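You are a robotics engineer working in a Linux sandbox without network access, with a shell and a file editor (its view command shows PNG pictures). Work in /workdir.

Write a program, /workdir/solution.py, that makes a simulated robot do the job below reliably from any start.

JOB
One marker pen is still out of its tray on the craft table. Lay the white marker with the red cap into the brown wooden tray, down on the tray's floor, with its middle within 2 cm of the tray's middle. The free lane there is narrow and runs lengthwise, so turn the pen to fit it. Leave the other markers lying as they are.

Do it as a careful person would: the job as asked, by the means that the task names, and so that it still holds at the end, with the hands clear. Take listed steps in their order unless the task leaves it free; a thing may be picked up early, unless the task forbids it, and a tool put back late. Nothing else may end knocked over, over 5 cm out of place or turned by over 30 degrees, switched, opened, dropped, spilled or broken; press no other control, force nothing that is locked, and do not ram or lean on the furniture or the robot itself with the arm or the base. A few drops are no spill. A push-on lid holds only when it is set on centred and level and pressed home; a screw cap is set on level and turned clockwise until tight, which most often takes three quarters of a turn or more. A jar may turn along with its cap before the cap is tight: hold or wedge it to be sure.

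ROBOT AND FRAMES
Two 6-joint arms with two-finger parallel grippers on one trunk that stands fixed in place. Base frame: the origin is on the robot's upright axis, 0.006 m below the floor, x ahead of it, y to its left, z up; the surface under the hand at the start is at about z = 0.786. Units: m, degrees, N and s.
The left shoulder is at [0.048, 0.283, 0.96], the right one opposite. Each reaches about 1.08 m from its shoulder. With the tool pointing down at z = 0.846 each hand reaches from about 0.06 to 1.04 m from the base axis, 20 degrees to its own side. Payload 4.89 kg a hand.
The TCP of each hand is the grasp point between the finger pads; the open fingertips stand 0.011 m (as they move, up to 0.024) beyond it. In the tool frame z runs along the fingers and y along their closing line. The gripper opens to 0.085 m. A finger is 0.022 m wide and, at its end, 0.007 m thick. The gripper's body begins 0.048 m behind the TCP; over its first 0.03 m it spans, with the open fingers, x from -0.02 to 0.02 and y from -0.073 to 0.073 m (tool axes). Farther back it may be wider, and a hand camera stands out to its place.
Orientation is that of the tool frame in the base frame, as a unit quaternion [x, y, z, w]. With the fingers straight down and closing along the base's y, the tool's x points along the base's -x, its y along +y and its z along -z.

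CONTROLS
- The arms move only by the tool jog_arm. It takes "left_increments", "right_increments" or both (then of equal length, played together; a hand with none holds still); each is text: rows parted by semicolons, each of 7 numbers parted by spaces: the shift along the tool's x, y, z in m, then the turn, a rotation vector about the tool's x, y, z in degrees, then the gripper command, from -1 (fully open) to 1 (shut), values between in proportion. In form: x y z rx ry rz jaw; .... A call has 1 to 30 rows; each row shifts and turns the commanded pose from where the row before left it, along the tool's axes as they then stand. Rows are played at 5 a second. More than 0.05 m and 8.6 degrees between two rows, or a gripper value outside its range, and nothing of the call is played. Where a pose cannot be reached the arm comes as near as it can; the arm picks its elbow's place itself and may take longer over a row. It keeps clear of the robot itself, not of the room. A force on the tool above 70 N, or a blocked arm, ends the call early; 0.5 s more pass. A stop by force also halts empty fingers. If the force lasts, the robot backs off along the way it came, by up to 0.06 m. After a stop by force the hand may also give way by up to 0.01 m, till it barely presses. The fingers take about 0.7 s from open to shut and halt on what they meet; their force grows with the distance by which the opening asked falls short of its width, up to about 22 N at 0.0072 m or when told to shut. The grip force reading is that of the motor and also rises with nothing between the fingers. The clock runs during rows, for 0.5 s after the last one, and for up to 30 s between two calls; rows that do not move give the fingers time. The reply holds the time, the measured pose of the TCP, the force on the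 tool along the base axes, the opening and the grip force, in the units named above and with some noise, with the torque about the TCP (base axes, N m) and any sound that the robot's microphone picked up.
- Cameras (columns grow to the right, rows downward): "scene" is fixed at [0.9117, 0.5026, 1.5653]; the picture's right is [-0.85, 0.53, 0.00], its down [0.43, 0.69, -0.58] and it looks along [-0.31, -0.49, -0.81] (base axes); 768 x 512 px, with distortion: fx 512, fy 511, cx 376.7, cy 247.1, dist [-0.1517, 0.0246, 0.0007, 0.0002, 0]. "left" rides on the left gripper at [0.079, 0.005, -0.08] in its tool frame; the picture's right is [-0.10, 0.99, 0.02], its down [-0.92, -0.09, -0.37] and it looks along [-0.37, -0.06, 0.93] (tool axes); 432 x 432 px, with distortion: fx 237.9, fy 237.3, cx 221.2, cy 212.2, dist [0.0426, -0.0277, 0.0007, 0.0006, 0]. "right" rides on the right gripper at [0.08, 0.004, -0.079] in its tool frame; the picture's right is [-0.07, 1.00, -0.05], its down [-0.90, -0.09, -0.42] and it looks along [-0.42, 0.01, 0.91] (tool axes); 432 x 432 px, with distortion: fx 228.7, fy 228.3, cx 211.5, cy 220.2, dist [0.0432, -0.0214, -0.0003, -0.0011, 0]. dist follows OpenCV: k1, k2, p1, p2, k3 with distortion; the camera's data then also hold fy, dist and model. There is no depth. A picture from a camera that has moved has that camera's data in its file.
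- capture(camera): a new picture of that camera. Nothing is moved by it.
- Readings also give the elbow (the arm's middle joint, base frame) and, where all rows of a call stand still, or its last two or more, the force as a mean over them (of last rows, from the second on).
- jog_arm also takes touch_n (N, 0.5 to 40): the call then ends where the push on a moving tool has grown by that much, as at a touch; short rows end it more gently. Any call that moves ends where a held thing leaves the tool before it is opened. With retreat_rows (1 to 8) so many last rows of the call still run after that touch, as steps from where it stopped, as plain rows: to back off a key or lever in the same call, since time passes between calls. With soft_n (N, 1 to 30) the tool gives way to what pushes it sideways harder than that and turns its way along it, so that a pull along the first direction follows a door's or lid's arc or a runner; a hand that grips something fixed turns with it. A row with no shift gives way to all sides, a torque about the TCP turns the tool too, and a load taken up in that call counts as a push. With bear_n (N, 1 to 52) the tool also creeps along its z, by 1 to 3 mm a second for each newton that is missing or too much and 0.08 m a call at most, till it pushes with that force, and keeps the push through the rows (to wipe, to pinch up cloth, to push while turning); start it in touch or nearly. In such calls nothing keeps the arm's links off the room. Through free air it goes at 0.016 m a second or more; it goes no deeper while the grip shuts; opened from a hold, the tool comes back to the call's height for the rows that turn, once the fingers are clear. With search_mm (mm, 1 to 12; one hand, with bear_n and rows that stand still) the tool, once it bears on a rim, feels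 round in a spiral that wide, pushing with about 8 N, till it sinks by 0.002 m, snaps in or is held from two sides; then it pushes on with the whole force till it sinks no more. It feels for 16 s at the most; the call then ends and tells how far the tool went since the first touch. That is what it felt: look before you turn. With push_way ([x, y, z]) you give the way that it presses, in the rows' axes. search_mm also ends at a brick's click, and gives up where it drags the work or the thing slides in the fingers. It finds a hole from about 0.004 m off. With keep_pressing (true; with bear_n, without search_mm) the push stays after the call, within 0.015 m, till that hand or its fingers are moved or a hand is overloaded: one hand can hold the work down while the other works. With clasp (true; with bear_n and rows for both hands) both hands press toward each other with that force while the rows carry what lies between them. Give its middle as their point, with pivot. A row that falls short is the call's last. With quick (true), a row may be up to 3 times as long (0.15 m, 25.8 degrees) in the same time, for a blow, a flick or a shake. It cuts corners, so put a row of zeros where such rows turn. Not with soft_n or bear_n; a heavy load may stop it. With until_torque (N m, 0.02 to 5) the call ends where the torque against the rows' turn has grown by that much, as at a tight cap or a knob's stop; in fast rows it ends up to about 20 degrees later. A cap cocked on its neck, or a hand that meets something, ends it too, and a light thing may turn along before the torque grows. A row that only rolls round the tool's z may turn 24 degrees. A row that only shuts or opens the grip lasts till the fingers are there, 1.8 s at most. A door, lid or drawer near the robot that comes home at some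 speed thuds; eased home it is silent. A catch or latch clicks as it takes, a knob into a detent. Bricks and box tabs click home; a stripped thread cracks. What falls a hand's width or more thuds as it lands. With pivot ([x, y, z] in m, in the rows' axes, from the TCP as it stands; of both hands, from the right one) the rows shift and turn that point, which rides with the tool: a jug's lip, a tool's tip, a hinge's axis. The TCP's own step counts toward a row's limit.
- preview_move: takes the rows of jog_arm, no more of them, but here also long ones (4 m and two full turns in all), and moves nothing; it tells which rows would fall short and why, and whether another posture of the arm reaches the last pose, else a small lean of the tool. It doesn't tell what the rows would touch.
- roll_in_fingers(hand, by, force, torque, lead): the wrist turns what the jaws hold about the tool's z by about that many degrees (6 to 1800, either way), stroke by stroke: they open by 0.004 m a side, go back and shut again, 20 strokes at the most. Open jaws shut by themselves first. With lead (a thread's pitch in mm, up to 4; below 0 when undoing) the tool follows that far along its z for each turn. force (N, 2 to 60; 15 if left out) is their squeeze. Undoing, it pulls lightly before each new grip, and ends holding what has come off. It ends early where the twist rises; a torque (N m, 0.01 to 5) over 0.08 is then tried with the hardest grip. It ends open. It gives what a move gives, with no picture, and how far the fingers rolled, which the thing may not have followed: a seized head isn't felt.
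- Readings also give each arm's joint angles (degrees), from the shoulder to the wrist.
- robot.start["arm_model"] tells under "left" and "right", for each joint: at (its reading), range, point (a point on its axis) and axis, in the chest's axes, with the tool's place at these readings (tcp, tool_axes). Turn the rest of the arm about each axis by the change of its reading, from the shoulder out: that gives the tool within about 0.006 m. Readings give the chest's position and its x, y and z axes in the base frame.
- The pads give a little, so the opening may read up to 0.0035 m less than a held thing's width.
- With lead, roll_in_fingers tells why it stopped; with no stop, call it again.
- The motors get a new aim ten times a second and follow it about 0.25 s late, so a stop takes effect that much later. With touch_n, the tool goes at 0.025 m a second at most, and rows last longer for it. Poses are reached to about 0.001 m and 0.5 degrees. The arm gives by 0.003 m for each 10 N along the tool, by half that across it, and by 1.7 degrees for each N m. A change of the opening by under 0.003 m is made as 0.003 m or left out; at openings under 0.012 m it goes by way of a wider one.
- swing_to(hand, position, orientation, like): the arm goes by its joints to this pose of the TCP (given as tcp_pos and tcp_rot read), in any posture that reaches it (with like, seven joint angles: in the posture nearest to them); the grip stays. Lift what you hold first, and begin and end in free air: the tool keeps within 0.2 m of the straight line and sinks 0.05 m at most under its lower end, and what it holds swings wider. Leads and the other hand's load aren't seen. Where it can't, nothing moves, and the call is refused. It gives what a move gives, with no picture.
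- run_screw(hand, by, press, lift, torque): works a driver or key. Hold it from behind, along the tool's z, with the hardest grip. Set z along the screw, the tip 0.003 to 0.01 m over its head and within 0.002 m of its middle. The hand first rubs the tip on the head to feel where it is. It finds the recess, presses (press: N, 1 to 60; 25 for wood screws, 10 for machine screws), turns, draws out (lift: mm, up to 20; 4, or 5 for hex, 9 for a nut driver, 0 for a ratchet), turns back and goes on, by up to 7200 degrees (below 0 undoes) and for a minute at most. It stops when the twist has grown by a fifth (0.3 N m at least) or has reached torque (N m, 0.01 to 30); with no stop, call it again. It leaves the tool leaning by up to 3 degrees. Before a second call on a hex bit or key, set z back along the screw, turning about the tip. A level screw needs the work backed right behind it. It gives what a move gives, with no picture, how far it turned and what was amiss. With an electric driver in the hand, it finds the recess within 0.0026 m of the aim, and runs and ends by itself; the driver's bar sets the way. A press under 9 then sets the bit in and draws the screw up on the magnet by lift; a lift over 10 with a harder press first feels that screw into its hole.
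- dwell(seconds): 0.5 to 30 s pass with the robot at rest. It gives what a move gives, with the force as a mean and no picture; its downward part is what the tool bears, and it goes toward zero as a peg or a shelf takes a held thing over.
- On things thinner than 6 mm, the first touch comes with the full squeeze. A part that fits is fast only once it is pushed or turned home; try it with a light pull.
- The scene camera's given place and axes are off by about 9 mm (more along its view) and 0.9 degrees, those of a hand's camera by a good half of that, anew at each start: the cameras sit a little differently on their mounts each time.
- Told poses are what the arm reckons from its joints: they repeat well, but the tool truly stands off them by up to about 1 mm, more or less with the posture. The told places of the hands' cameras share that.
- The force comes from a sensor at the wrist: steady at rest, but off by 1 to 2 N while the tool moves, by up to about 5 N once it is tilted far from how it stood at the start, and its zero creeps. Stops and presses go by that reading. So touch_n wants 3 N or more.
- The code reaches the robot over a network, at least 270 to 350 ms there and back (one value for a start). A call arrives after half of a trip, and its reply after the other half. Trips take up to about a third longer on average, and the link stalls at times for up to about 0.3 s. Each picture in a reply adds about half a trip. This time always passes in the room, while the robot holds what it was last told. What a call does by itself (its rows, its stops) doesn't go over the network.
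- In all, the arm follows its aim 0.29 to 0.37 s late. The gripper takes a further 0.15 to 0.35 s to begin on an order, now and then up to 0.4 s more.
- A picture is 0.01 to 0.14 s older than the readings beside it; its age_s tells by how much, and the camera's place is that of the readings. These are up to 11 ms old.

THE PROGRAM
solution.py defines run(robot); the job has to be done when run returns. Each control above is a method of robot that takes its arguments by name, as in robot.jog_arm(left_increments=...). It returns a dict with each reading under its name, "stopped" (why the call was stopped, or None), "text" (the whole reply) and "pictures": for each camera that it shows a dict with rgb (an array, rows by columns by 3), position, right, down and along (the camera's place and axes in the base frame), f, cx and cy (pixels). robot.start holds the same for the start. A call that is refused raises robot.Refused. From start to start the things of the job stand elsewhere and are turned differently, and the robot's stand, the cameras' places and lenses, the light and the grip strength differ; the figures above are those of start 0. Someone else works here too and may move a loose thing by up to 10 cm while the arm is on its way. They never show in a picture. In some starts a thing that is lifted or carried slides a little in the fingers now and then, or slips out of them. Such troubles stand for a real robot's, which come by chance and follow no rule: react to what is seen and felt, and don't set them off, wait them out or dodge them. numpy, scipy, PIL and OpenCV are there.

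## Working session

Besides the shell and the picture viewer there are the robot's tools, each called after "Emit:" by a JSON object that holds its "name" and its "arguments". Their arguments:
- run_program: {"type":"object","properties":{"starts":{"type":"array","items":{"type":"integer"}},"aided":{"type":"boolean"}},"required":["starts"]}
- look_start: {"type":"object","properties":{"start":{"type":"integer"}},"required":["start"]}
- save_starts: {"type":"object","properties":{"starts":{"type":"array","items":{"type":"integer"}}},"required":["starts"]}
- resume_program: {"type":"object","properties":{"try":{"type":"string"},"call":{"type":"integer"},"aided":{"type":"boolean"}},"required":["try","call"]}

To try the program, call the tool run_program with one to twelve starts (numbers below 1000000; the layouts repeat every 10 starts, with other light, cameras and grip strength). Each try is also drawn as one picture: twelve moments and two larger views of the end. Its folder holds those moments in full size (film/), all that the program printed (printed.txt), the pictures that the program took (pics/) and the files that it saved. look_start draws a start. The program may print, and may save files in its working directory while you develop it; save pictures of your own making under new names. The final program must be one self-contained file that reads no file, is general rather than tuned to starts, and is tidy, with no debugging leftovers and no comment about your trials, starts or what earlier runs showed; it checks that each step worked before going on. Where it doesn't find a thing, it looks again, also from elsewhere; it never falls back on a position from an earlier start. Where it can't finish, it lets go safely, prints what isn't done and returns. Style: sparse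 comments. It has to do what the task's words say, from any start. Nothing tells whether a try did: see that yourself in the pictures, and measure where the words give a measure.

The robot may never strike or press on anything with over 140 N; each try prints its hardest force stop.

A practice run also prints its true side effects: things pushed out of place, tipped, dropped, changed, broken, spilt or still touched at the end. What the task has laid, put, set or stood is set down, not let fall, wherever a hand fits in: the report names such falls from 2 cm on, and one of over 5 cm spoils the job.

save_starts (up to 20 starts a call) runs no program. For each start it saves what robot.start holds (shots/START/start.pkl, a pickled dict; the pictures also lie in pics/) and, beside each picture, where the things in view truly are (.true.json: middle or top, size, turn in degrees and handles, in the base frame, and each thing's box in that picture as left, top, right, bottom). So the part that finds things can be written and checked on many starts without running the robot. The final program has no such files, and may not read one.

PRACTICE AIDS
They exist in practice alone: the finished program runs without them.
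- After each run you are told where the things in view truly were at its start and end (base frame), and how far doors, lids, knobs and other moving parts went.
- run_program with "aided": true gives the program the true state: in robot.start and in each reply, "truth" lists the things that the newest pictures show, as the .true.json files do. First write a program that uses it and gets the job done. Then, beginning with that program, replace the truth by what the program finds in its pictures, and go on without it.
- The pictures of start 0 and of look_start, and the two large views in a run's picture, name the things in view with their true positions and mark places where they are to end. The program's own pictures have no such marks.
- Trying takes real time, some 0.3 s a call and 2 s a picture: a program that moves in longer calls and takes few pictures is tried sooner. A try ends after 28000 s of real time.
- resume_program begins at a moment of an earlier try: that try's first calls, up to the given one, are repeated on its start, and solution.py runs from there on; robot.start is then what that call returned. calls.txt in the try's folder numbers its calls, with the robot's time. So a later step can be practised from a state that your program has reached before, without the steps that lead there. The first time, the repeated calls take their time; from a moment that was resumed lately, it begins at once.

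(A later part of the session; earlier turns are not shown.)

Emit:
{"name": "run_program", "arguments": {"starts": [0,10,11,12,13,15,17,19,44,57], "aided": true}}

```text
start 0: the program ran to its end; ended at 83 s after 47 calls; force stops 0; side effects: none; picture: runs/007_start0/film.png
truly, at the start (base frame, m): marker pen middle [0.706, -0.162, 0.793], turned 110.0 degrees; game piece tray inside top [0.901, 0.155, 0.79], turned 115.0 degrees; marker pen middle [0.887, 0.186, 0.797], turned 25.0 degrees; marker pen middle [0.915, 0.126, 0.797], turned 25.0 degrees; label maker clear button middle [0.795, -0.316, 0.825], slid to -0.0 (shut 0.0, open 0.003); label maker print button middle [0.744, -0.378, 0.825], slid to -0.0 (shut 0.0, open 0.003); label maker b key middle [0.789, -0.362, 0.825], slid to -0.0 (shut 0.0, open 0.003); label maker n key middle [0.777, -0.376, 0.825], slid to -0.0 (shut 0.0, open 0.003); label maker v key middle [0.8, -0.348, 0.825], slid to -0.0 (shut 0.0, open 0.003); label maker m key middle [0.766, -0.39, 0.825], slid to -0.0 (shut 0.0, open 0.003); label maker c key middle [0.811, -0.334, 0.825], slid to -0.0 (shut 0.0, open 0.003); label maker x key middle [0.823, -0.32, 0.825], slid to -0.0 (shut 0.0, open 0.003); label maker z key middle [0.834, -0.306, 0.825], slid to -0.0 (shut 0.0, open 0.003); label maker h key middle [0.799, -0.382, 0.825], slid to -0.0 (shut 0.0, open 0.003); label maker g key middle [0.811, -0.368, 0.825], slid to -0.0 (shut 0.0, open 0.003); label maker j key middle [0.788, -0.396, 0.825], slid to -0.0 (shut 0.0, open 0.003)
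truly, at the end (base frame, m): marker pen middle [0.905, 0.157, 0.797], turned 25.0 degrees; game piece tray inside top [0.901, 0.155, 0.79], turned 115.0 degrees; marker pen middle [0.887, 0.186, 0.797], turned 25.0 degrees; marker pen middle [0.915, 0.126, 0.797], turned 25.0 degrees; game piece tray middle [0.901, 0.155, 0.796], turned 115.0 degrees; paint dauber middle [0.901, -0.102, 0.828], turned 30.0 degrees; dish of pink paint middle [1.069, -0.029, 0.798], turned 102.0 degrees; ticket in a laminating pouch middle [1.152, 0.089, 0.786], turned 141.0 degrees; gift card middle [0.411, -0.533, 0.786], turned -131.0 degrees; gift card middle [0.31, -0.657, 0.786], turned -126.0 degrees; rubber stamp middle [0.485, -0.696, 0.822], turned -129.0 degrees; rubber stamp middle [0.535, -0.634, 0.822], turned -129.0 degrees; knitting mill yarn guide middle [0.652, -0.719, 0.968], slid to 0.0 (shut 0.0, open 0.014); ink pad middle [0.4, -0.769, 0.793], turned -129.0 degrees; badge blank with its print middle [1.247, 0.181, 0.788], turned 80.0 degrees; yarn ball middle [0.618, -0.547, 0.821], turned -14.0 degrees
truly, parts that move: label maker clear button slides from 0 (shut) to 3 (open) mm: -0 at the start, -0 to -0 on the way, -0 at the end; label maker print button slides from 0 (shut) to 3 (open) mm: -0 at the start, -0 to -0 on the way, -0 at the end; label maker b key slides from 0 (shut) to 3 (open) mm: -0 at the start, -0 to -0 on the way, -0 at the end; label maker n key slides from 0 (shut) to 3 (open) mm: -0 at the start, -0 to -0 on the way, -0 at the end; label maker v key slides from 0 (shut) to 3 (open) mm: -0 at the start, -0 to -0 on the way, -0 at the end; label maker m key slides from 0 (shut) to 3 (open) mm: -0 at the start, -0 to -0 on the way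, -0 at the end; label maker c key slides from 0 (shut) to 3 (open) mm: -0 at the start, -0 to -0 on the way, -0 at the end; label maker x key slides from 0 (shut) to 3 (open) mm: -0 at the start, -0 to -0 on the way, -0 at the end
Trying again: the marker is not where it was measured.
Trying again: the marker slipped out of the fingers.
The red marker lies in the tray.

start 10: the program ran to its end; ended at 77 s after 48 calls; force stops 0; side effects: none; picture: runs/007_start10/film.png
truly, at the start (base frame, m): marker pen middle [0.706, -0.162, 0.793], turned 110.0 degrees; game piece tray inside top [0.901, 0.156, 0.79], turned 115.0 degrees; marker pen middle [0.887, 0.186, 0.797], turned 25.0 degrees; marker pen middle [0.915, 0.126, 0.797], turned 25.0 degrees; label maker print button middle [0.744, -0.378, 0.825], slid to -0.0 (shut 0.0, open 0.003); label maker clear button middle [0.795, -0.316, 0.825], slid to -0.0 (shut 0.0, open 0.003); label maker n key middle [0.777, -0.376, 0.825], slid to -0.0 (shut 0.0, open 0.003); label maker m key middle [0.766, -0.39, 0.825], slid to -0.0 (shut 0.0, open 0.003); label maker b key middle [0.789, -0.362, 0.825], slid to -0.0 (shut 0.0, open 0.003); label maker v key middle [0.8, -0.348, 0.825], slid to -0.0 (shut 0.0, open 0.003); label maker c key middle [0.811, -0.334, 0.825], slid to -0.0 (shut 0.0, open 0.003); label maker x key middle [0.823, -0.32, 0.825], slid to -0.0 (shut 0.0, open 0.003); label maker z key middle [0.834, -0.306, 0.825], slid to -0.0 (shut 0.0, open 0.003); label maker j key middle [0.788, -0.396, 0.825], slid to -0.0 (shut 0.0, open 0.003); label maker h key middle [0.799, -0.382, 0.825], slid to -0.0 (shut 0.0, open 0.003); label maker k key middle [0.777, -0.41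, 0.825], slid to -0.0 (shut 0.0, open 0.003)
truly, at the end (base frame, m): marker pen middle [0.906, 0.157, 0.797], turned 25.0 degrees; game piece tray inside top [0.901, 0.156, 0.79], turned 115.0 degrees; marker pen middle [0.887, 0.186, 0.797], turned 25.0 degrees; marker pen middle [0.915, 0.126, 0.797], turned 25.0 degrees; game piece tray middle [0.901, 0.156, 0.796], turned 115.0 degrees; paint dauber middle [0.901, -0.101, 0.828], turned 30.0 degrees; ticket in a laminating pouch middle [1.152, 0.089, 0.786], turned 141.0 degrees; gift card middle [0.411, -0.533, 0.786], turned -131.0 degrees; gift card middle [0.31, -0.657, 0.786], turned -126.0 degrees; rubber stamp middle [0.485, -0.696, 0.822], turned -129.0 degrees; rubber stamp middle [0.535, -0.634, 0.822], turned -129.0 degrees; knitting mill yarn guide middle [0.652, -0.719, 0.968], slid to 0.0 (shut 0.0, open 0.014); ink pad middle [0.4, -0.769, 0.793], turned -129.0 degrees; yarn ball middle [0.618, -0.547, 0.821], turned -14.0 degrees
truly, parts that move: label maker print button slides from 0 (shut) to 3 (open) mm: -0 at the start, -0 to -0 on the way, -0 at the end; label maker clear button slides from 0 (shut) to 3 (open) mm: -0 at the start, -0 to -0 on the way, -0 at the end; label maker n key slides from 0 (shut) to 3 (open) mm: -0 at the start, -0 to -0 on the way, -0 at the end; label maker m key slides from 0 (shut) to 3 (open) mm: -0 at the start, -0 to -0 on the way, -0 at the end; label maker b key slides from 0 (shut) to 3 (open) mm: -0 at the start, -0 to -0 on the way, -0 at the end; label maker v key slides from 0 (shut) to 3 (open) mm: -0 at the start, -0 to -0 on the way, -0 at the end; label maker c key slides from 0 (shut) to 3 (open) mm: -0 at the start, -0 to -0 on the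 way, -0 at the end; label maker x key slides from 0 (shut) to 3 (open) mm: -0 at the start, -0 to -0 on the way, -0 at the end
Trying again: the marker is not where it was measured.
Trying again: the marker slipped out of the fingers.
The red marker lies in the tray.

start 11: the program ran to its end; ended at 46 s after 27 calls; force stops 0; side effects: none; picture: runs/007_start11/film.png
truly, at the start (base frame, m): marker pen middle [0.312, -0.092, 0.78], turned 148.0 degrees; game piece tray inside top [0.355, 0.065, 0.777], turned 98.0 degrees; marker pen middle [0.35, 0.097, 0.784], turned 8.0 degrees; marker pen middle [0.359, 0.032, 0.784], turned 8.0 degrees; badge blank with its print middle [0.547, 0.324, 0.776], turned 115.0 degrees; ticket in a laminating pouch middle [0.523, 0.186, 0.774], turned -174.0 degrees; label maker power switch middle [0.575, -0.285, 0.815], slid to 0.0 (shut 0.0, open 0.014); label maker w key middle [0.542, -0.32, 0.812], slid to -0.0 (shut 0.0, open 0.003); label maker e key middle [0.552, -0.336, 0.812], slid to -0.0 (shut 0.0, open 0.003); label maker q key middle [0.533, -0.305, 0.812], slid to -0.0 (shut 0.0, open 0.003); label maker r key middle [0.562, -0.351, 0.812], slid to -0.0 (shut 0.0, open 0.003); label maker t key middle [0.572, -0.366, 0.812], slid to -0.0 (shut 0.0, open 0.003); label maker y key middle [0.581, -0.381, 0.812], slid to -0.0 (shut 0.0, open 0.003); label maker s key middle [0.53, -0.339, 0.812], slid to -0.0 (shut 0.0, open 0.003); label maker a key middle [0.52, -0.324, 0.812], slid to -0.0 (shut 0.0, open 0.003); label maker d key middle [0.539, -0.355, 0.812], slid to -0.0 (shut 0.0, open 0.003)
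truly, at the end (base frame, m): marker pen middle [0.352, 0.064, 0.784], turned -172.0 degrees; game piece tray inside top [0.355, 0.065, 0.777], turned 98.0 degrees; marker pen middle [0.35, 0.097, 0.784], turned 8.0 degrees; marker pen middle [0.359, 0.032, 0.784], turned 8.0 degrees; game piece tray middle [0.355, 0.065, 0.783], turned 98.0 degrees; dish of pink paint middle [0.537, -0.018, 0.786], turned 93.0 degrees; ticket in a laminating pouch middle [0.523, 0.186, 0.774], turned -174.0 degrees; paint dauber middle [0.525, -0.141, 0.816], turned 37.0 degrees; coaster with a transfer middle [0.497, 0.581, 0.775], turned -85.0 degrees; badge blank with its print middle [0.547, 0.324, 0.776], turned 115.0 degrees; coaster with a transfer middle [0.492, 0.685, 0.775], turned -91.0 degrees; heat press heat dial middle [0.617, 0.641, 0.827], turned to 0.0 degrees (shut 0.0, open 120.0); badge blank with its print middle [0.537, 0.482, 0.776], turned 174.0 degrees; coaster with a transfer middle [0.488, 0.79, 0.775], turned -87.0 degrees; badge blank with its print middle [0.559, 0.41, 0.776], turned 145.0 degrees; label maker q key middle [0.533, -0.305, 0.812], slid to -0.0 (shut 0.0, open 0.003)
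truly, parts that move: label maker power switch slides from 0 (shut) to 14 (open) mm: 0 at the start, 0 to 0 on the way, 0 at the end; label maker w key slides from 0 (shut) to 3 (open) mm: -0 at the start, -0 to -0 on the way, -0 at the end; label maker e key slides from 0 (shut) to 3 (open) mm: -0 at the start, -0 to -0 on the way, -0 at the end; label maker q key slides from 0 (shut) to 3 (open) mm: -0 at the start, -0 to -0 on the way, -0 at the end; label maker r key slides from 0 (shut) to 3 (open) mm: -0 at the start, -0 to -0 on the way, -0 at the end; label maker t key slides from 0 (shut) to 3 (open) mm: -0 at the start, -0 to -0 on the way, -0 at the end; label maker y key slides from 0 (shut) to 3 (open) mm: -0 at the start, -0 to -0 on the way, -0 at the end; label maker s key slides from 0 (shut) to 3 (open) mm: -0 at the start, -0 to -0 on the way, -0 at the end
The red marker lies in the tray.

start 12: the program ran to its end; ended at 63 s after 36 calls; force stops 0; side effects: none; picture: runs/007_start12/film.png
truly, at the start (base frame, m): marker pen middle [0.767, -0.666, 0.796], turned 156.0 degrees; game piece tray inside top [0.736, -0.375, 0.793], turned -149.0 degrees; marker pen middle [0.708, -0.392, 0.8], turned 121.0 degrees; marker pen middle [0.764, -0.358, 0.8], turned 121.0 degrees; plywood door sign middle [0.659, 0.191, 0.795], turned -84.0 degrees; badge blank with its print middle [0.878, -0.074, 0.792], turned 123.0 degrees; badge blank with its print middle [0.888, 0.004, 0.792], turned 152.0 degrees; coaster with a transfer middle [0.823, 0.169, 0.791], turned -81.0 degrees; badge blank with its print middle [0.876, 0.075, 0.792], turned 177.0 degrees; ticket in a laminating pouch middle [0.877, -0.205, 0.79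], turned -176.0 degrees; game piece tray middle [0.736, -0.375, 0.799], turned -149.0 degrees; coaster with a transfer middle [0.811, 0.274, 0.791], turned -87.0 degrees
truly, at the end (base frame, m): marker pen middle [0.735, -0.372, 0.8], turned 121.0 degrees; game piece tray inside top [0.736, -0.375, 0.793], turned -149.0 degrees; marker pen middle [0.708, -0.392, 0.8], turned 121.0 degrees; marker pen middle [0.764, -0.358, 0.8], turned 121.0 degrees; game piece tray middle [0.736, -0.375, 0.799], turned -149.0 degrees; dish of pink paint middle [0.891, -0.35, 0.802], turned 138.0 degrees; paint dauber middle [0.892, -0.485, 0.832], turned 90.0 degrees; ticket in a laminating pouch middle [0.877, -0.205, 0.79], turned -176.0 degrees; badge blank with its print middle [0.878, -0.074, 0.792], turned 123.0 degrees; label maker power switch middle [0.902, -0.709, 0.831], slid to 0.0 (shut 0.0, open 0.014); label maker q key middle [0.867, -0.741, 0.828], slid to -0.0 (shut 0.0, open 0.003); label maker w key middle [0.881, -0.753, 0.828], slid to -0.0 (shut 0.0, open 0.003); badge blank with its print middle [0.888, 0.004, 0.792], turned 152.0 degrees; label maker a key middle [0.861, -0.763, 0.828], slid to -0.0 (shut 0.0, open 0.003); label maker e key middle [0.895, -0.764, 0.828], slid to -0.0 (shut 0.0, open 0.003); label maker s key middle [0.874, -0.775, 0.828], slid to -0.0 (shut 0.0, open 0.003)
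truly, parts that move: label maker power switch slides from 0 (shut) to 14 (open) mm: 0 at the start, 0 to 0 on the way, 0 at the end; label maker q key slides from 0 (shut) to 3 (open) mm: -0 at the start, -0 to -0 on the way, -0 at the end; label maker w key slides from 0 (shut) to 3 (open) mm: -0 at the start, -0 to -0 on the way, -0 at the end; label maker a key slides from 0 (shut) to 3 (open) mm: -0 at the start, -0 to -0 on the way, -0 at the end; label maker e key slides from 0 (shut) to 3 (open) mm: -0 at the start, -0 to -0 on the way, -0 at the end; label maker s key slides from 0 (shut) to 3 (open) mm: -0 at the start, -0 to -0 on the way, -0 at the end; label maker z key slides from 0 (shut) to 3 (open) mm: -0 at the start, -0 to -0 on the way, -0 at the end; label maker r key slides from 0 (shut) to 3 (open) mm: -0 at the start, -0 to -0 on the way, -0 at the end
Trying again: the marker is not where it was measured.
The red marker lies in the tray.

start 13: the program ran to its end; ended at 51 s after 27 calls; force stops 0; side effects: none; picture: runs/007_start13/film.png
truly, at the start (base frame, m): marker pen middle [0.365, -0.153, 0.784], turned 140.0 degrees; game piece tray inside top [0.469, 0.16, 0.781], turned 134.0 degrees; marker pen middle [0.446, 0.184, 0.788], turned 44.0 degrees; marker pen middle [0.492, 0.136, 0.788], turned 44.0 degrees; paint dauber middle [0.629, -0.212, 0.819], turned 121.0 degrees; label maker q key middle [0.644, -0.369, 0.816], slid to -0.0 (shut 0.0, open 0.003); label maker a key middle [0.623, -0.375, 0.816], slid to -0.0 (shut 0.0, open 0.003); dish of pink paint middle [0.59, -0.06, 0.789], turned 138.0 degrees; label maker power switch middle [0.69, -0.38, 0.819], slid to 0.0 (shut 0.0, open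 0.014); label maker z key middle [0.601, -0.382, 0.816], slid to -0.0 (shut 0.0, open 0.003); label maker w key middle [0.642, -0.386, 0.816], slid to -0.0 (shut 0.0, open 0.003); label maker s key middle [0.621, -0.393, 0.816], slid to -0.0 (shut 0.0, open 0.003); label maker x key middle [0.599, -0.4, 0.816], slid to -0.0 (shut 0.0, open 0.003); label maker e key middle [0.64, -0.404, 0.816], slid to -0.0 (shut 0.0, open 0.003); label maker d key middle [0.619, -0.411, 0.816], slid to -0.0 (shut 0.0, open 0.003); label maker c key middle [0.597, -0.418, 0.816], slid to -0.0 (shut 0.0, open 0.003)
truly, at the end (base frame, m): marker pen middle [0.469, 0.159, 0.788], turned -137.0 degrees; game piece tray inside top [0.469, 0.16, 0.781], turned 134.0 degrees; marker pen middle [0.446, 0.184, 0.788], turned 44.0 degrees; marker pen middle [0.492, 0.136, 0.788], turned 44.0 degrees; game piece tray middle [0.469, 0.16, 0.787], turned 134.0 degrees; ticket in a laminating pouch middle [0.656, 0.122, 0.777], turned 174.0 degrees; badge blank with its print middle [0.687, 0.26, 0.779], turned 114.0 degrees; dish of pink paint middle [0.59, -0.06, 0.789], turned 138.0 degrees; badge blank with its print middle [0.708, 0.336, 0.779], turned 142.0 degrees; label maker print button middle [0.564, -0.491, 0.816], slid to -0.0 (shut 0.0, open 0.003); yarn ball middle [0.549, -0.701, 0.812], turned 19.0 degrees; badge blank with its print middle [0.7, 0.409, 0.779], turned 164.0 degrees; label maker m key middle [0.589, -0.489, 0.816], slid to -0.0 (shut 0.0, open 0.003); label maker l key middle [0.607, -0.518, 0.816], slid to -0.0 (shut 0.0, open 0.003); label maker n key middle [0.591, -0.471, 0.816], slid to -0.0 (shut 0.0, open 0.003); label maker k key middle [0.609, -0.5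, 0.816], slid to -0.0 (shut 0.0, open 0.003)
truly, parts that move: label maker q key slides from 0 (shut) to 3 (open) mm: -0 at the start, -0 to -0 on the way, -0 at the end; label maker a key slides from 0 (shut) to 3 (open) mm: -0 at the start, -0 to -0 on the way, -0 at the end; label maker power switch slides from 0 (shut) to 14 (open) mm: 0 at the start, 0 to 0 on the way, 0 at the end; label maker z key slides from 0 (shut) to 3 (open) mm: -0 at the start, -0 to -0 on the way, -0 at the end; label maker w key slides from 0 (shut) to 3 (open) mm: -0 at the start, -0 to -0 on the way, -0 at the end; label maker s key slides from 0 (shut) to 3 (open) mm: -0 at the start, -0 to -0 on the way, -0 at the end; label maker x key slides from 0 (shut) to 3 (open) mm: -0 at the start, -0 to -0 on the way, -0 at the end; label maker e key slides from 0 (shut) to 3 (open) mm: -0 at the start, -0 to -0 on the way, -0 at the end
The red marker lies in the tray.

start 15: the program ran to its end; ended at 49 s after 27 calls; force stops 0; side effects: none; picture: runs/007_start15/film.png
truly, at the start (base frame, m): marker pen middle [0.345, -0.216, 0.794], turned 142.0 degrees; game piece tray inside top [0.41, 0.236, 0.791], turned -81.0 degrees; marker pen middle [0.415, 0.203, 0.798], turned -171.0 degrees; marker pen middle [0.404, 0.268, 0.798], turned -171.0 degrees; badge press ram middle [0.856, 0.342, 0.911], slid to -0.0 (shut 0.0, open 0.064); paint dauber middle [0.581, -0.218, 0.83], turned 85.0 degrees; badge blank with its print middle [0.646, 0.286, 0.79], turned 144.0 degrees; badge blank with its print middle [0.637, 0.211, 0.79], turned 108.0 degrees; badge blank with its print middle [0.665, 0.356, 0.79], turned 165.0 degrees; dish of pink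 paint middle [0.6, -0.109, 0.8], turned 85.0 degrees; badge press lever middle [0.968, 0.333, 1.094], turned to -0.0 degrees (shut 0.0, open 80.0); badge press middle [0.911, 0.338, 0.875], turned -95.0 degrees; heat press heat dial middle [0.75, 0.506, 0.841], turned to 0.0 degrees (shut 0.0, open 120.0); coaster with a transfer middle [0.624, 0.46, 0.789], turned -92.0 degrees; label maker q key middle [0.623, -0.421, 0.826], slid to -0.0 (shut 0.0, open 0.003); label maker a key middle [0.602, -0.429, 0.826], slid to -0.0 (shut 0.0, open 0.003)
truly, at the end (base frame, m): marker pen middle [0.406, 0.235, 0.798], turned -170.0 degrees; game piece tray inside top [0.41, 0.236, 0.791], turned -81.0 degrees; marker pen middle [0.415, 0.203, 0.798], turned -171.0 degrees; marker pen middle [0.404, 0.268, 0.798], turned -171.0 degrees; game piece tray middle [0.41, 0.236, 0.797], turned -81.0 degrees; plywood door sign middle [0.451, 0.456, 0.793], turned -128.0 degrees; badge blank with its print middle [0.637, 0.211, 0.79], turned 108.0 degrees; badge blank with its print middle [0.646, 0.286, 0.79], turned 144.0 degrees; ticket in a laminating pouch middle [0.604, 0.062, 0.788], turned -174.0 degrees; badge blank with its print middle [0.665, 0.356, 0.79], turned 165.0 degrees; label maker print button middle [0.547, -0.547, 0.826], slid to -0.0 (shut 0.0, open 0.003); coaster with a transfer middle [0.624, 0.46, 0.789], turned -92.0 degrees; label maker m key middle [0.572, -0.543, 0.826], slid to -0.0 (shut 0.0, open 0.003); label maker n key middle [0.573, -0.526, 0.826], slid to -0.0 (shut 0.0, open 0.003); label maker clear button middle [0.553, -0.467, 0.826], slid to -0.0 (shut 0.0, open 0.003); label maker b key middle [0.574, -0.508, 0.826], slid to -0.0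 (shut 0.0, open 0.003)
truly, parts that move: badge press ram slides from 0 (shut) to 64 (open) mm: -0 at the start, -0 to -0 on the way, -0 at the end; badge press lever turns from 0 (shut) to 80 (open) degrees: -0 at the start, -0 to -0 on the way, -0 at the end; heat press heat dial turns from 0 (shut) to 120 (open) degrees: 0 at the start, 0 to 0 on the way, 0 at the end; label maker q key slides from 0 (shut) to 3 (open) mm: -0 at the start, -0 to -0 on the way, -0 at the end; label maker a key slides from 0 (shut) to 3 (open) mm: -0 at the start, -0 to -0 on the way, -0 at the end; laminator inlet roller slides from 0 (shut) to 3 (open) mm: -0 at the start, -0 to -0 on the way, -0 at the end; label maker print button slides from 0 (shut) to 3 (open) mm: -0 at the start, -0 to -0 on the way, -0 at the end; label maker m key slides from 0 (shut) to 3 (open) mm: -0 at the start, -0 to -0 on the way, -0 at the end
The red marker lies in the tray.

start 17: the program ran to its end; ended at 48 s after 27 calls; force stops 0; side effects: none; picture: runs/007_start17/film.png
truly, at the start (base frame, m): marker pen middle [0.381, -0.309, 0.797], turned 145.0 degrees; game piece tray inside top [0.358, 0.016, 0.794], turned 101.0 degrees; marker pen middle [0.352, 0.049, 0.801], turned 11.0 degrees; marker pen middle [0.365, -0.016, 0.801], turned 11.0 degrees; knitting mill yarn guide middle [0.617, -0.717, 0.972], slid to 0.0 (shut 0.0, open 0.014); paint dauber middle [0.524, -0.118, 0.832], turned 56.0 degrees; dish of pink paint middle [0.549, 0.097, 0.802], turned 73.0 degrees; knitting mill needle ring middle [0.752, -0.729, 0.965], turned to -0.0 degrees (shut 0.0, open 360.0); label maker p key middle [0.56, -0.436, 0.828], slid to -0.0 (shut 0.0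, open 0.003); yarn ball middle [0.425, -0.59, 0.825], turned 56.0 degrees; photo printer power switch middle [0.795, -0.033, 0.882], slid to 0.0 (shut 0.0, open 0.014); label maker l key middle [0.539, -0.428, 0.828], slid to -0.0 (shut 0.0, open 0.003); label maker o key middle [0.559, -0.418, 0.828], slid to -0.0 (shut 0.0, open 0.003); label maker k key middle [0.538, -0.41, 0.828], slid to -0.0 (shut 0.0, open 0.003); label maker i key middle [0.558, -0.4, 0.828], slid to -0.0 (shut 0.0, open 0.003); label maker m key middle [0.516, -0.403, 0.828], slid to -0.0 (shut 0.0, open 0.003)
truly, at the end (base frame, m): marker pen middle [0.358, 0.015, 0.801], turned -169.0 degrees; game piece tray inside top [0.358, 0.016, 0.794], turned 101.0 degrees; marker pen middle [0.352, 0.049, 0.801], turned 11.0 degrees; marker pen middle [0.365, -0.016, 0.801], turned 11.0 degrees; game piece tray middle [0.358, 0.016, 0.8], turned 101.0 degrees; paint dauber middle [0.524, -0.118, 0.832], turned 56.0 degrees; dish of pink paint middle [0.549, 0.097, 0.802], turned 73.0 degrees; ticket in a laminating pouch middle [0.486, 0.223, 0.79], turned 165.0 degrees; plywood door sign middle [0.369, 0.668, 0.796], turned -92.0 degrees; coaster with a transfer middle [0.527, 0.621, 0.792], turned -90.0 degrees; label maker z key middle [0.509, -0.295, 0.828], slid to -0.0 (shut 0.0, open 0.003); label maker a key middle [0.529, -0.285, 0.828], slid to -0.0 (shut 0.0, open 0.003); label maker q key middle [0.55, -0.274, 0.828], slid to -0.0 (shut 0.0, open 0.003); badge blank with its print middle [0.559, 0.52, 0.792], turned 170.0 degrees; label maker s key middle [0.53, -0.303, 0.828], slid to -0.0 (shut 0.0, open 0.003); label maker x key middle [0.51, -0.313, 0.828], slid to -0.0 (shut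 0.0, open 0.003)
truly, parts that move: knitting mill yarn guide slides from 0 (shut) to 14 (open) mm: 0 at the start, 0 to 0 on the way, 0 at the end; knitting mill needle ring turns from 0 (shut) to 360 (open) degrees: -0 at the start, -0 to -0 on the way, -0 at the end; label maker p key slides from 0 (shut) to 3 (open) mm: -0 at the start, -0 to -0 on the way, -0 at the end; photo printer power switch slides from 0 (shut) to 14 (open) mm: 0 at the start, 0 to 0 on the way, 0 at the end; label maker l key slides from 0 (shut) to 3 (open) mm: -0 at the start, -0 to -0 on the way, -0 at the end; label maker o key slides from 0 (shut) to 3 (open) mm: -0 at the start, -0 to -0 on the way, -0 at the end; label maker k key slides from 0 (shut) to 3 (open) mm: -0 at the start, -0 to -0 on the way, -0 at the end; label maker i key slides from 0 (shut) to 3 (open) mm: -0 at the start, -0 to -0 on the way, -0 at the end
The red marker lies in the tray.

start 19: the program ran to its end; ended at 50 s after 29 calls; force stops 0; side effects: none; picture: runs/007_start19/film.png
truly, at the start (base frame, m): marker pen middle [0.331, -0.181, 0.789], turned 138.0 degrees; game piece tray inside top [0.46, 0.205, 0.786], turned 176.0 degrees; marker pen middle [0.427, 0.207, 0.793], turned 86.0 degrees; marker pen middle [0.493, 0.203, 0.793], turned 86.0 degrees; paint dauber middle [0.586, -0.197, 0.824], turned 87.0 degrees; label maker q key middle [0.634, -0.399, 0.82], slid to -0.0 (shut 0.0, open 0.003); label maker a key middle [0.612, -0.407, 0.82], slid to -0.0 (shut 0.0, open 0.003); label maker z key middle [0.591, -0.415, 0.82], slid to -0.0 (shut 0.0, open 0.003); label maker w key middle [0.633, -0.417, 0.82], slid to -0.0 (shut 0.0, open 0.003);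 label maker power switch middle [0.68, -0.407, 0.824], slid to 0.0 (shut 0.0, open 0.014); label maker s key middle [0.611, -0.425, 0.82], slid to -0.0 (shut 0.0, open 0.003); label maker x key middle [0.59, -0.433, 0.82], slid to -0.0 (shut 0.0, open 0.003); label maker e key middle [0.632, -0.435, 0.82], slid to -0.0 (shut 0.0, open 0.003); dish of pink paint middle [0.554, -0.051, 0.794], turned 145.0 degrees; badge blank with its print middle [0.648, 0.309, 0.784], turned 145.0 degrees; label maker d key middle [0.61, -0.443, 0.82], slid to -0.0 (shut 0.0, open 0.003)
truly, at the end (base frame, m): marker pen middle [0.461, 0.21, 0.793], turned 86.0 degrees; game piece tray inside top [0.46, 0.205, 0.786], turned 176.0 degrees; marker pen middle [0.427, 0.207, 0.793], turned 86.0 degrees; marker pen middle [0.493, 0.203, 0.793], turned 86.0 degrees; game piece tray middle [0.46, 0.205, 0.792], turned 176.0 degrees; badge blank with its print middle [0.637, 0.232, 0.784], turned 112.0 degrees; ticket in a laminating pouch middle [0.616, 0.092, 0.782], turned 177.0 degrees; badge blank with its print middle [0.648, 0.309, 0.784], turned 145.0 degrees; badge blank with its print middle [0.647, 0.381, 0.784], turned 168.0 degrees; dish of pink paint middle [0.554, -0.051, 0.794], turned 145.0 degrees; label maker print button middle [0.561, -0.526, 0.82], slid to -0.0 (shut 0.0, open 0.003); coaster with a transfer middle [0.612, 0.483, 0.784], turned -90.0 degrees; plywood door sign middle [0.437, 0.529, 0.788], turned -121.0 degrees; label maker m key middle [0.585, -0.522, 0.82], slid to -0.0 (shut 0.0, open 0.003); label maker n key middle [0.586, -0.504, 0.82], slid to -0.0 (shut 0.0, open 0.003); label maker clear button middle [0.565, -0.446, 0.82], slid to -0.0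 (shut 0.0, open 0.003)
truly, parts that move: label maker q key slides from 0 (shut) to 3 (open) mm: -0 at the start, -0 to -0 on the way, -0 at the end; label maker a key slides from 0 (shut) to 3 (open) mm: -0 at the start, -0 to -0 on the way, -0 at the end; label maker z key slides from 0 (shut) to 3 (open) mm: -0 at the start, -0 to -0 on the way, -0 at the end; label maker w key slides from 0 (shut) to 3 (open) mm: -0 at the start, -0 to -0 on the way, -0 at the end; label maker power switch slides from 0 (shut) to 14 (open) mm: 0 at the start, 0 to 0 on the way, 0 at the end; label maker s key slides from 0 (shut) to 3 (open) mm: -0 at the start, -0 to -0 on the way, -0 at the end; label maker x key slides from 0 (shut) to 3 (open) mm: -0 at the start, -0 to -0 on the way, -0 at the end; label maker e key slides from 0 (shut) to 3 (open) mm: -0 at the start, -0 to -0 on the way, -0 at the end
The red marker lies in the tray.

start 44: the program ran to its end; ended at 61 s after 36 calls; force stops 0; side effects: none; picture: runs/007_start44/film.png
truly, at the start (base frame, m): marker pen middle [0.38, -0.146, 0.796], turned 144.0 degrees; game piece tray inside top [0.358, 0.158, 0.793], turned 33.0 degrees; marker pen middle [0.385, 0.176, 0.8], turned -57.0 degrees; marker pen middle [0.33, 0.14, 0.8], turned -57.0 degrees; paint dauber middle [0.546, -0.179, 0.832], turned 70.0 degrees; photo printer print button middle [0.806, -0.211, 0.878], slid to -0.0 (shut 0.0, open 0.003); badge press ram middle [0.753, 0.449, 0.914], slid to -0.0 (shut 0.0, open 0.064); label maker power switch middle [0.626, -0.336, 0.831], slid to 0.0 (shut 0.0, open 0.014); badge press lever middle [0.865, 0.448, 1.096], turned to -0.0 degrees (shut 0.0, open 80.0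); label maker q key middle [0.579, -0.33, 0.828], slid to -0.0 (shut 0.0, open 0.003); photo printer power switch middle [0.806, -0.094, 0.881], slid to 0.0 (shut 0.0, open 0.014); label maker a key middle [0.558, -0.339, 0.828], slid to -0.0 (shut 0.0, open 0.003); label maker w key middle [0.579, -0.348, 0.828], slid to -0.0 (shut 0.0, open 0.003); label maker s key middle [0.558, -0.357, 0.828], slid to -0.0 (shut 0.0, open 0.003); label maker z key middle [0.537, -0.347, 0.828], slid to -0.0 (shut 0.0, open 0.003); label maker e key middle [0.578, -0.366, 0.828], slid to -0.0 (shut 0.0, open 0.003)
truly, at the end (base frame, m): marker pen middle [0.356, 0.161, 0.8], turned 124.0 degrees; game piece tray inside top [0.358, 0.158, 0.793], turned 33.0 degrees; marker pen middle [0.385, 0.176, 0.8], turned -57.0 degrees; marker pen middle [0.33, 0.14, 0.8], turned -57.0 degrees; game piece tray middle [0.358, 0.158, 0.799], turned 33.0 degrees; ticket in a laminating pouch middle [0.537, 0.16, 0.79], turned 180.0 degrees; badge blank with its print middle [0.548, 0.292, 0.792], turned 121.0 degrees; dish of pink paint middle [0.551, -0.046, 0.802], turned 80.0 degrees; badge blank with its print middle [0.543, 0.377, 0.792], turned 150.0 degrees; yarn ball middle [0.52, -0.67, 0.825], turned 25.0 degrees; label maker print button middle [0.512, -0.46, 0.828], slid to -0.0 (shut 0.0, open 0.003); label maker m key middle [0.536, -0.455, 0.828], slid to -0.0 (shut 0.0, open 0.003); label maker l key middle [0.557, -0.483, 0.828], slid to -0.0 (shut 0.0, open 0.003); label maker n key middle [0.536, -0.437, 0.828], slid to -0.0 (shut 0.0, open 0.003); label maker k key middle [0.557, -0.465, 0.828], slid to -0.0 (shut 0.0, open 0.003); label maker p key middle [0.578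, -0.492, 0.828], slid to -0.0 (shut 0.0, open 0.003)
truly, parts that move: photo printer print button slides from 0 (shut) to 3 (open) mm: -0 at the start, -0 to -0 on the way, -0 at the end; badge press ram slides from 0 (shut) to 64 (open) mm: -0 at the start, -0 to -0 on the way, -0 at the end; label maker power switch slides from 0 (shut) to 14 (open) mm: 0 at the start, 0 to 0 on the way, 0 at the end; badge press lever turns from 0 (shut) to 80 (open) degrees: -0 at the start, -0 to -0 on the way, -0 at the end; label maker q key slides from 0 (shut) to 3 (open) mm: -0 at the start, -0 to -0 on the way, -0 at the end; photo printer power switch slides from 0 (shut) to 14 (open) mm: 0 at the start, 0 to 0 on the way, 0 at the end; label maker a key slides from 0 (shut) to 3 (open) mm: -0 at the start, -0 to -0 on the way, -0 at the end; label maker w key slides from 0 (shut) to 3 (open) mm: -0 at the start, -0 to -0 on the way, -0 at the end
Trying again: the marker is not where it was measured.
The red marker lies in the tray.

start 57: the program ran to its end; ended at 50 s after 26 calls; force stops 0; side effects: none; picture: runs/007_start57/film.png
truly, at the start (base frame, m): marker pen middle [0.381, -0.309, 0.797], turned 145.0 degrees; game piece tray inside top [0.358, 0.016, 0.794], turned 101.0 degrees; marker pen middle [0.352, 0.049, 0.801], turned 11.0 degrees; marker pen middle [0.365, -0.016, 0.801], turned 11.0 degrees; label maker l key middle [0.539, -0.428, 0.828], slid to -0.0 (shut 0.0, open 0.003); label maker print button middle [0.492, -0.409, 0.828], slid to -0.0 (shut 0.0, open 0.003); label maker p key middle [0.56, -0.436, 0.828], slid to -0.0 (shut 0.0, open 0.003); label maker k key middle [0.538, -0.41, 0.828],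 slid to -0.0 (shut 0.0, open 0.003); label maker m key middle [0.516, -0.403, 0.828], slid to -0.0 (shut 0.0, open 0.003); label maker o key middle [0.559, -0.418, 0.828], slid to -0.0 (shut 0.0, open 0.003); label maker j key middle [0.536, -0.392, 0.828], slid to -0.0 (shut 0.0, open 0.003); label maker n key middle [0.515, -0.385, 0.828], slid to -0.0 (shut 0.0, open 0.003); label maker i key middle [0.558, -0.4, 0.828], slid to -0.0 (shut 0.0, open 0.003); label maker h key middle [0.535, -0.374, 0.828], slid to -0.0 (shut 0.0, open 0.003); label maker u key middle [0.557, -0.382, 0.828], slid to -0.0 (shut 0.0, open 0.003); yarn ball middle [0.425, -0.59, 0.825], turned 56.0 degrees
truly, at the end (base frame, m): marker pen middle [0.357, 0.016, 0.801], turned -169.0 degrees; game piece tray inside top [0.358, 0.016, 0.794], turned 101.0 degrees; marker pen middle [0.352, 0.049, 0.801], turned 11.0 degrees; marker pen middle [0.365, -0.016, 0.801], turned 11.0 degrees; game piece tray middle [0.358, 0.016, 0.8], turned 101.0 degrees; paint dauber middle [0.524, -0.118, 0.832], turned 56.0 degrees; dish of pink paint middle [0.549, 0.097, 0.802], turned 73.0 degrees; ticket in a laminating pouch middle [0.486, 0.223, 0.79], turned 165.0 degrees; plywood door sign middle [0.369, 0.668, 0.796], turned -92.0 degrees; coaster with a transfer middle [0.527, 0.621, 0.792], turned -90.0 degrees; label maker z key middle [0.509, -0.295, 0.828], slid to -0.0 (shut 0.0, open 0.003); label maker a key middle [0.529, -0.285, 0.828], slid to -0.0 (shut 0.0, open 0.003); label maker q key middle [0.55, -0.274, 0.828], slid to -0.0 (shut 0.0, open 0.003); badge blank with its print middle [0.559, 0.52, 0.792], turned 170.0 degrees; label maker s key middle [0.531, -0.302, 0.828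], slid to -0.0 (shut 0.0, open 0.003); label maker x key middle [0.51, -0.313, 0.828], slid to -0.0 (shut 0.0, open 0.003)
truly, parts that move: label maker l key slides from 0 (shut) to 3 (open) mm: -0 at the start, -0 to -0 on the way, -0 at the end; label maker print button slides from 0 (shut) to 3 (open) mm: -0 at the start, -0 to -0 on the way, -0 at the end; label maker p key slides from 0 (shut) to 3 (open) mm: -0 at the start, -0 to -0 on the way, -0 at the end; label maker k key slides from 0 (shut) to 3 (open) mm: -0 at the start, -0 to -0 on the way, -0 at the end; label maker m key slides from 0 (shut) to 3 (open) mm: -0 at the start, -0 to -0 on the way, -0 at the end; label maker o key slides from 0 (shut) to 3 (open) mm: -0 at the start, -0 to -0 on the way, -0 at the end; label maker j key slides from 0 (shut) to 3 (open) mm: -0 at the start, -0 to -0 on the way, -0 at the end; label maker n key slides from 0 (shut) to 3 (open) mm: -0 at the start, -0 to -0 on the way, -0 at the end
The red marker lies in the tray.
```

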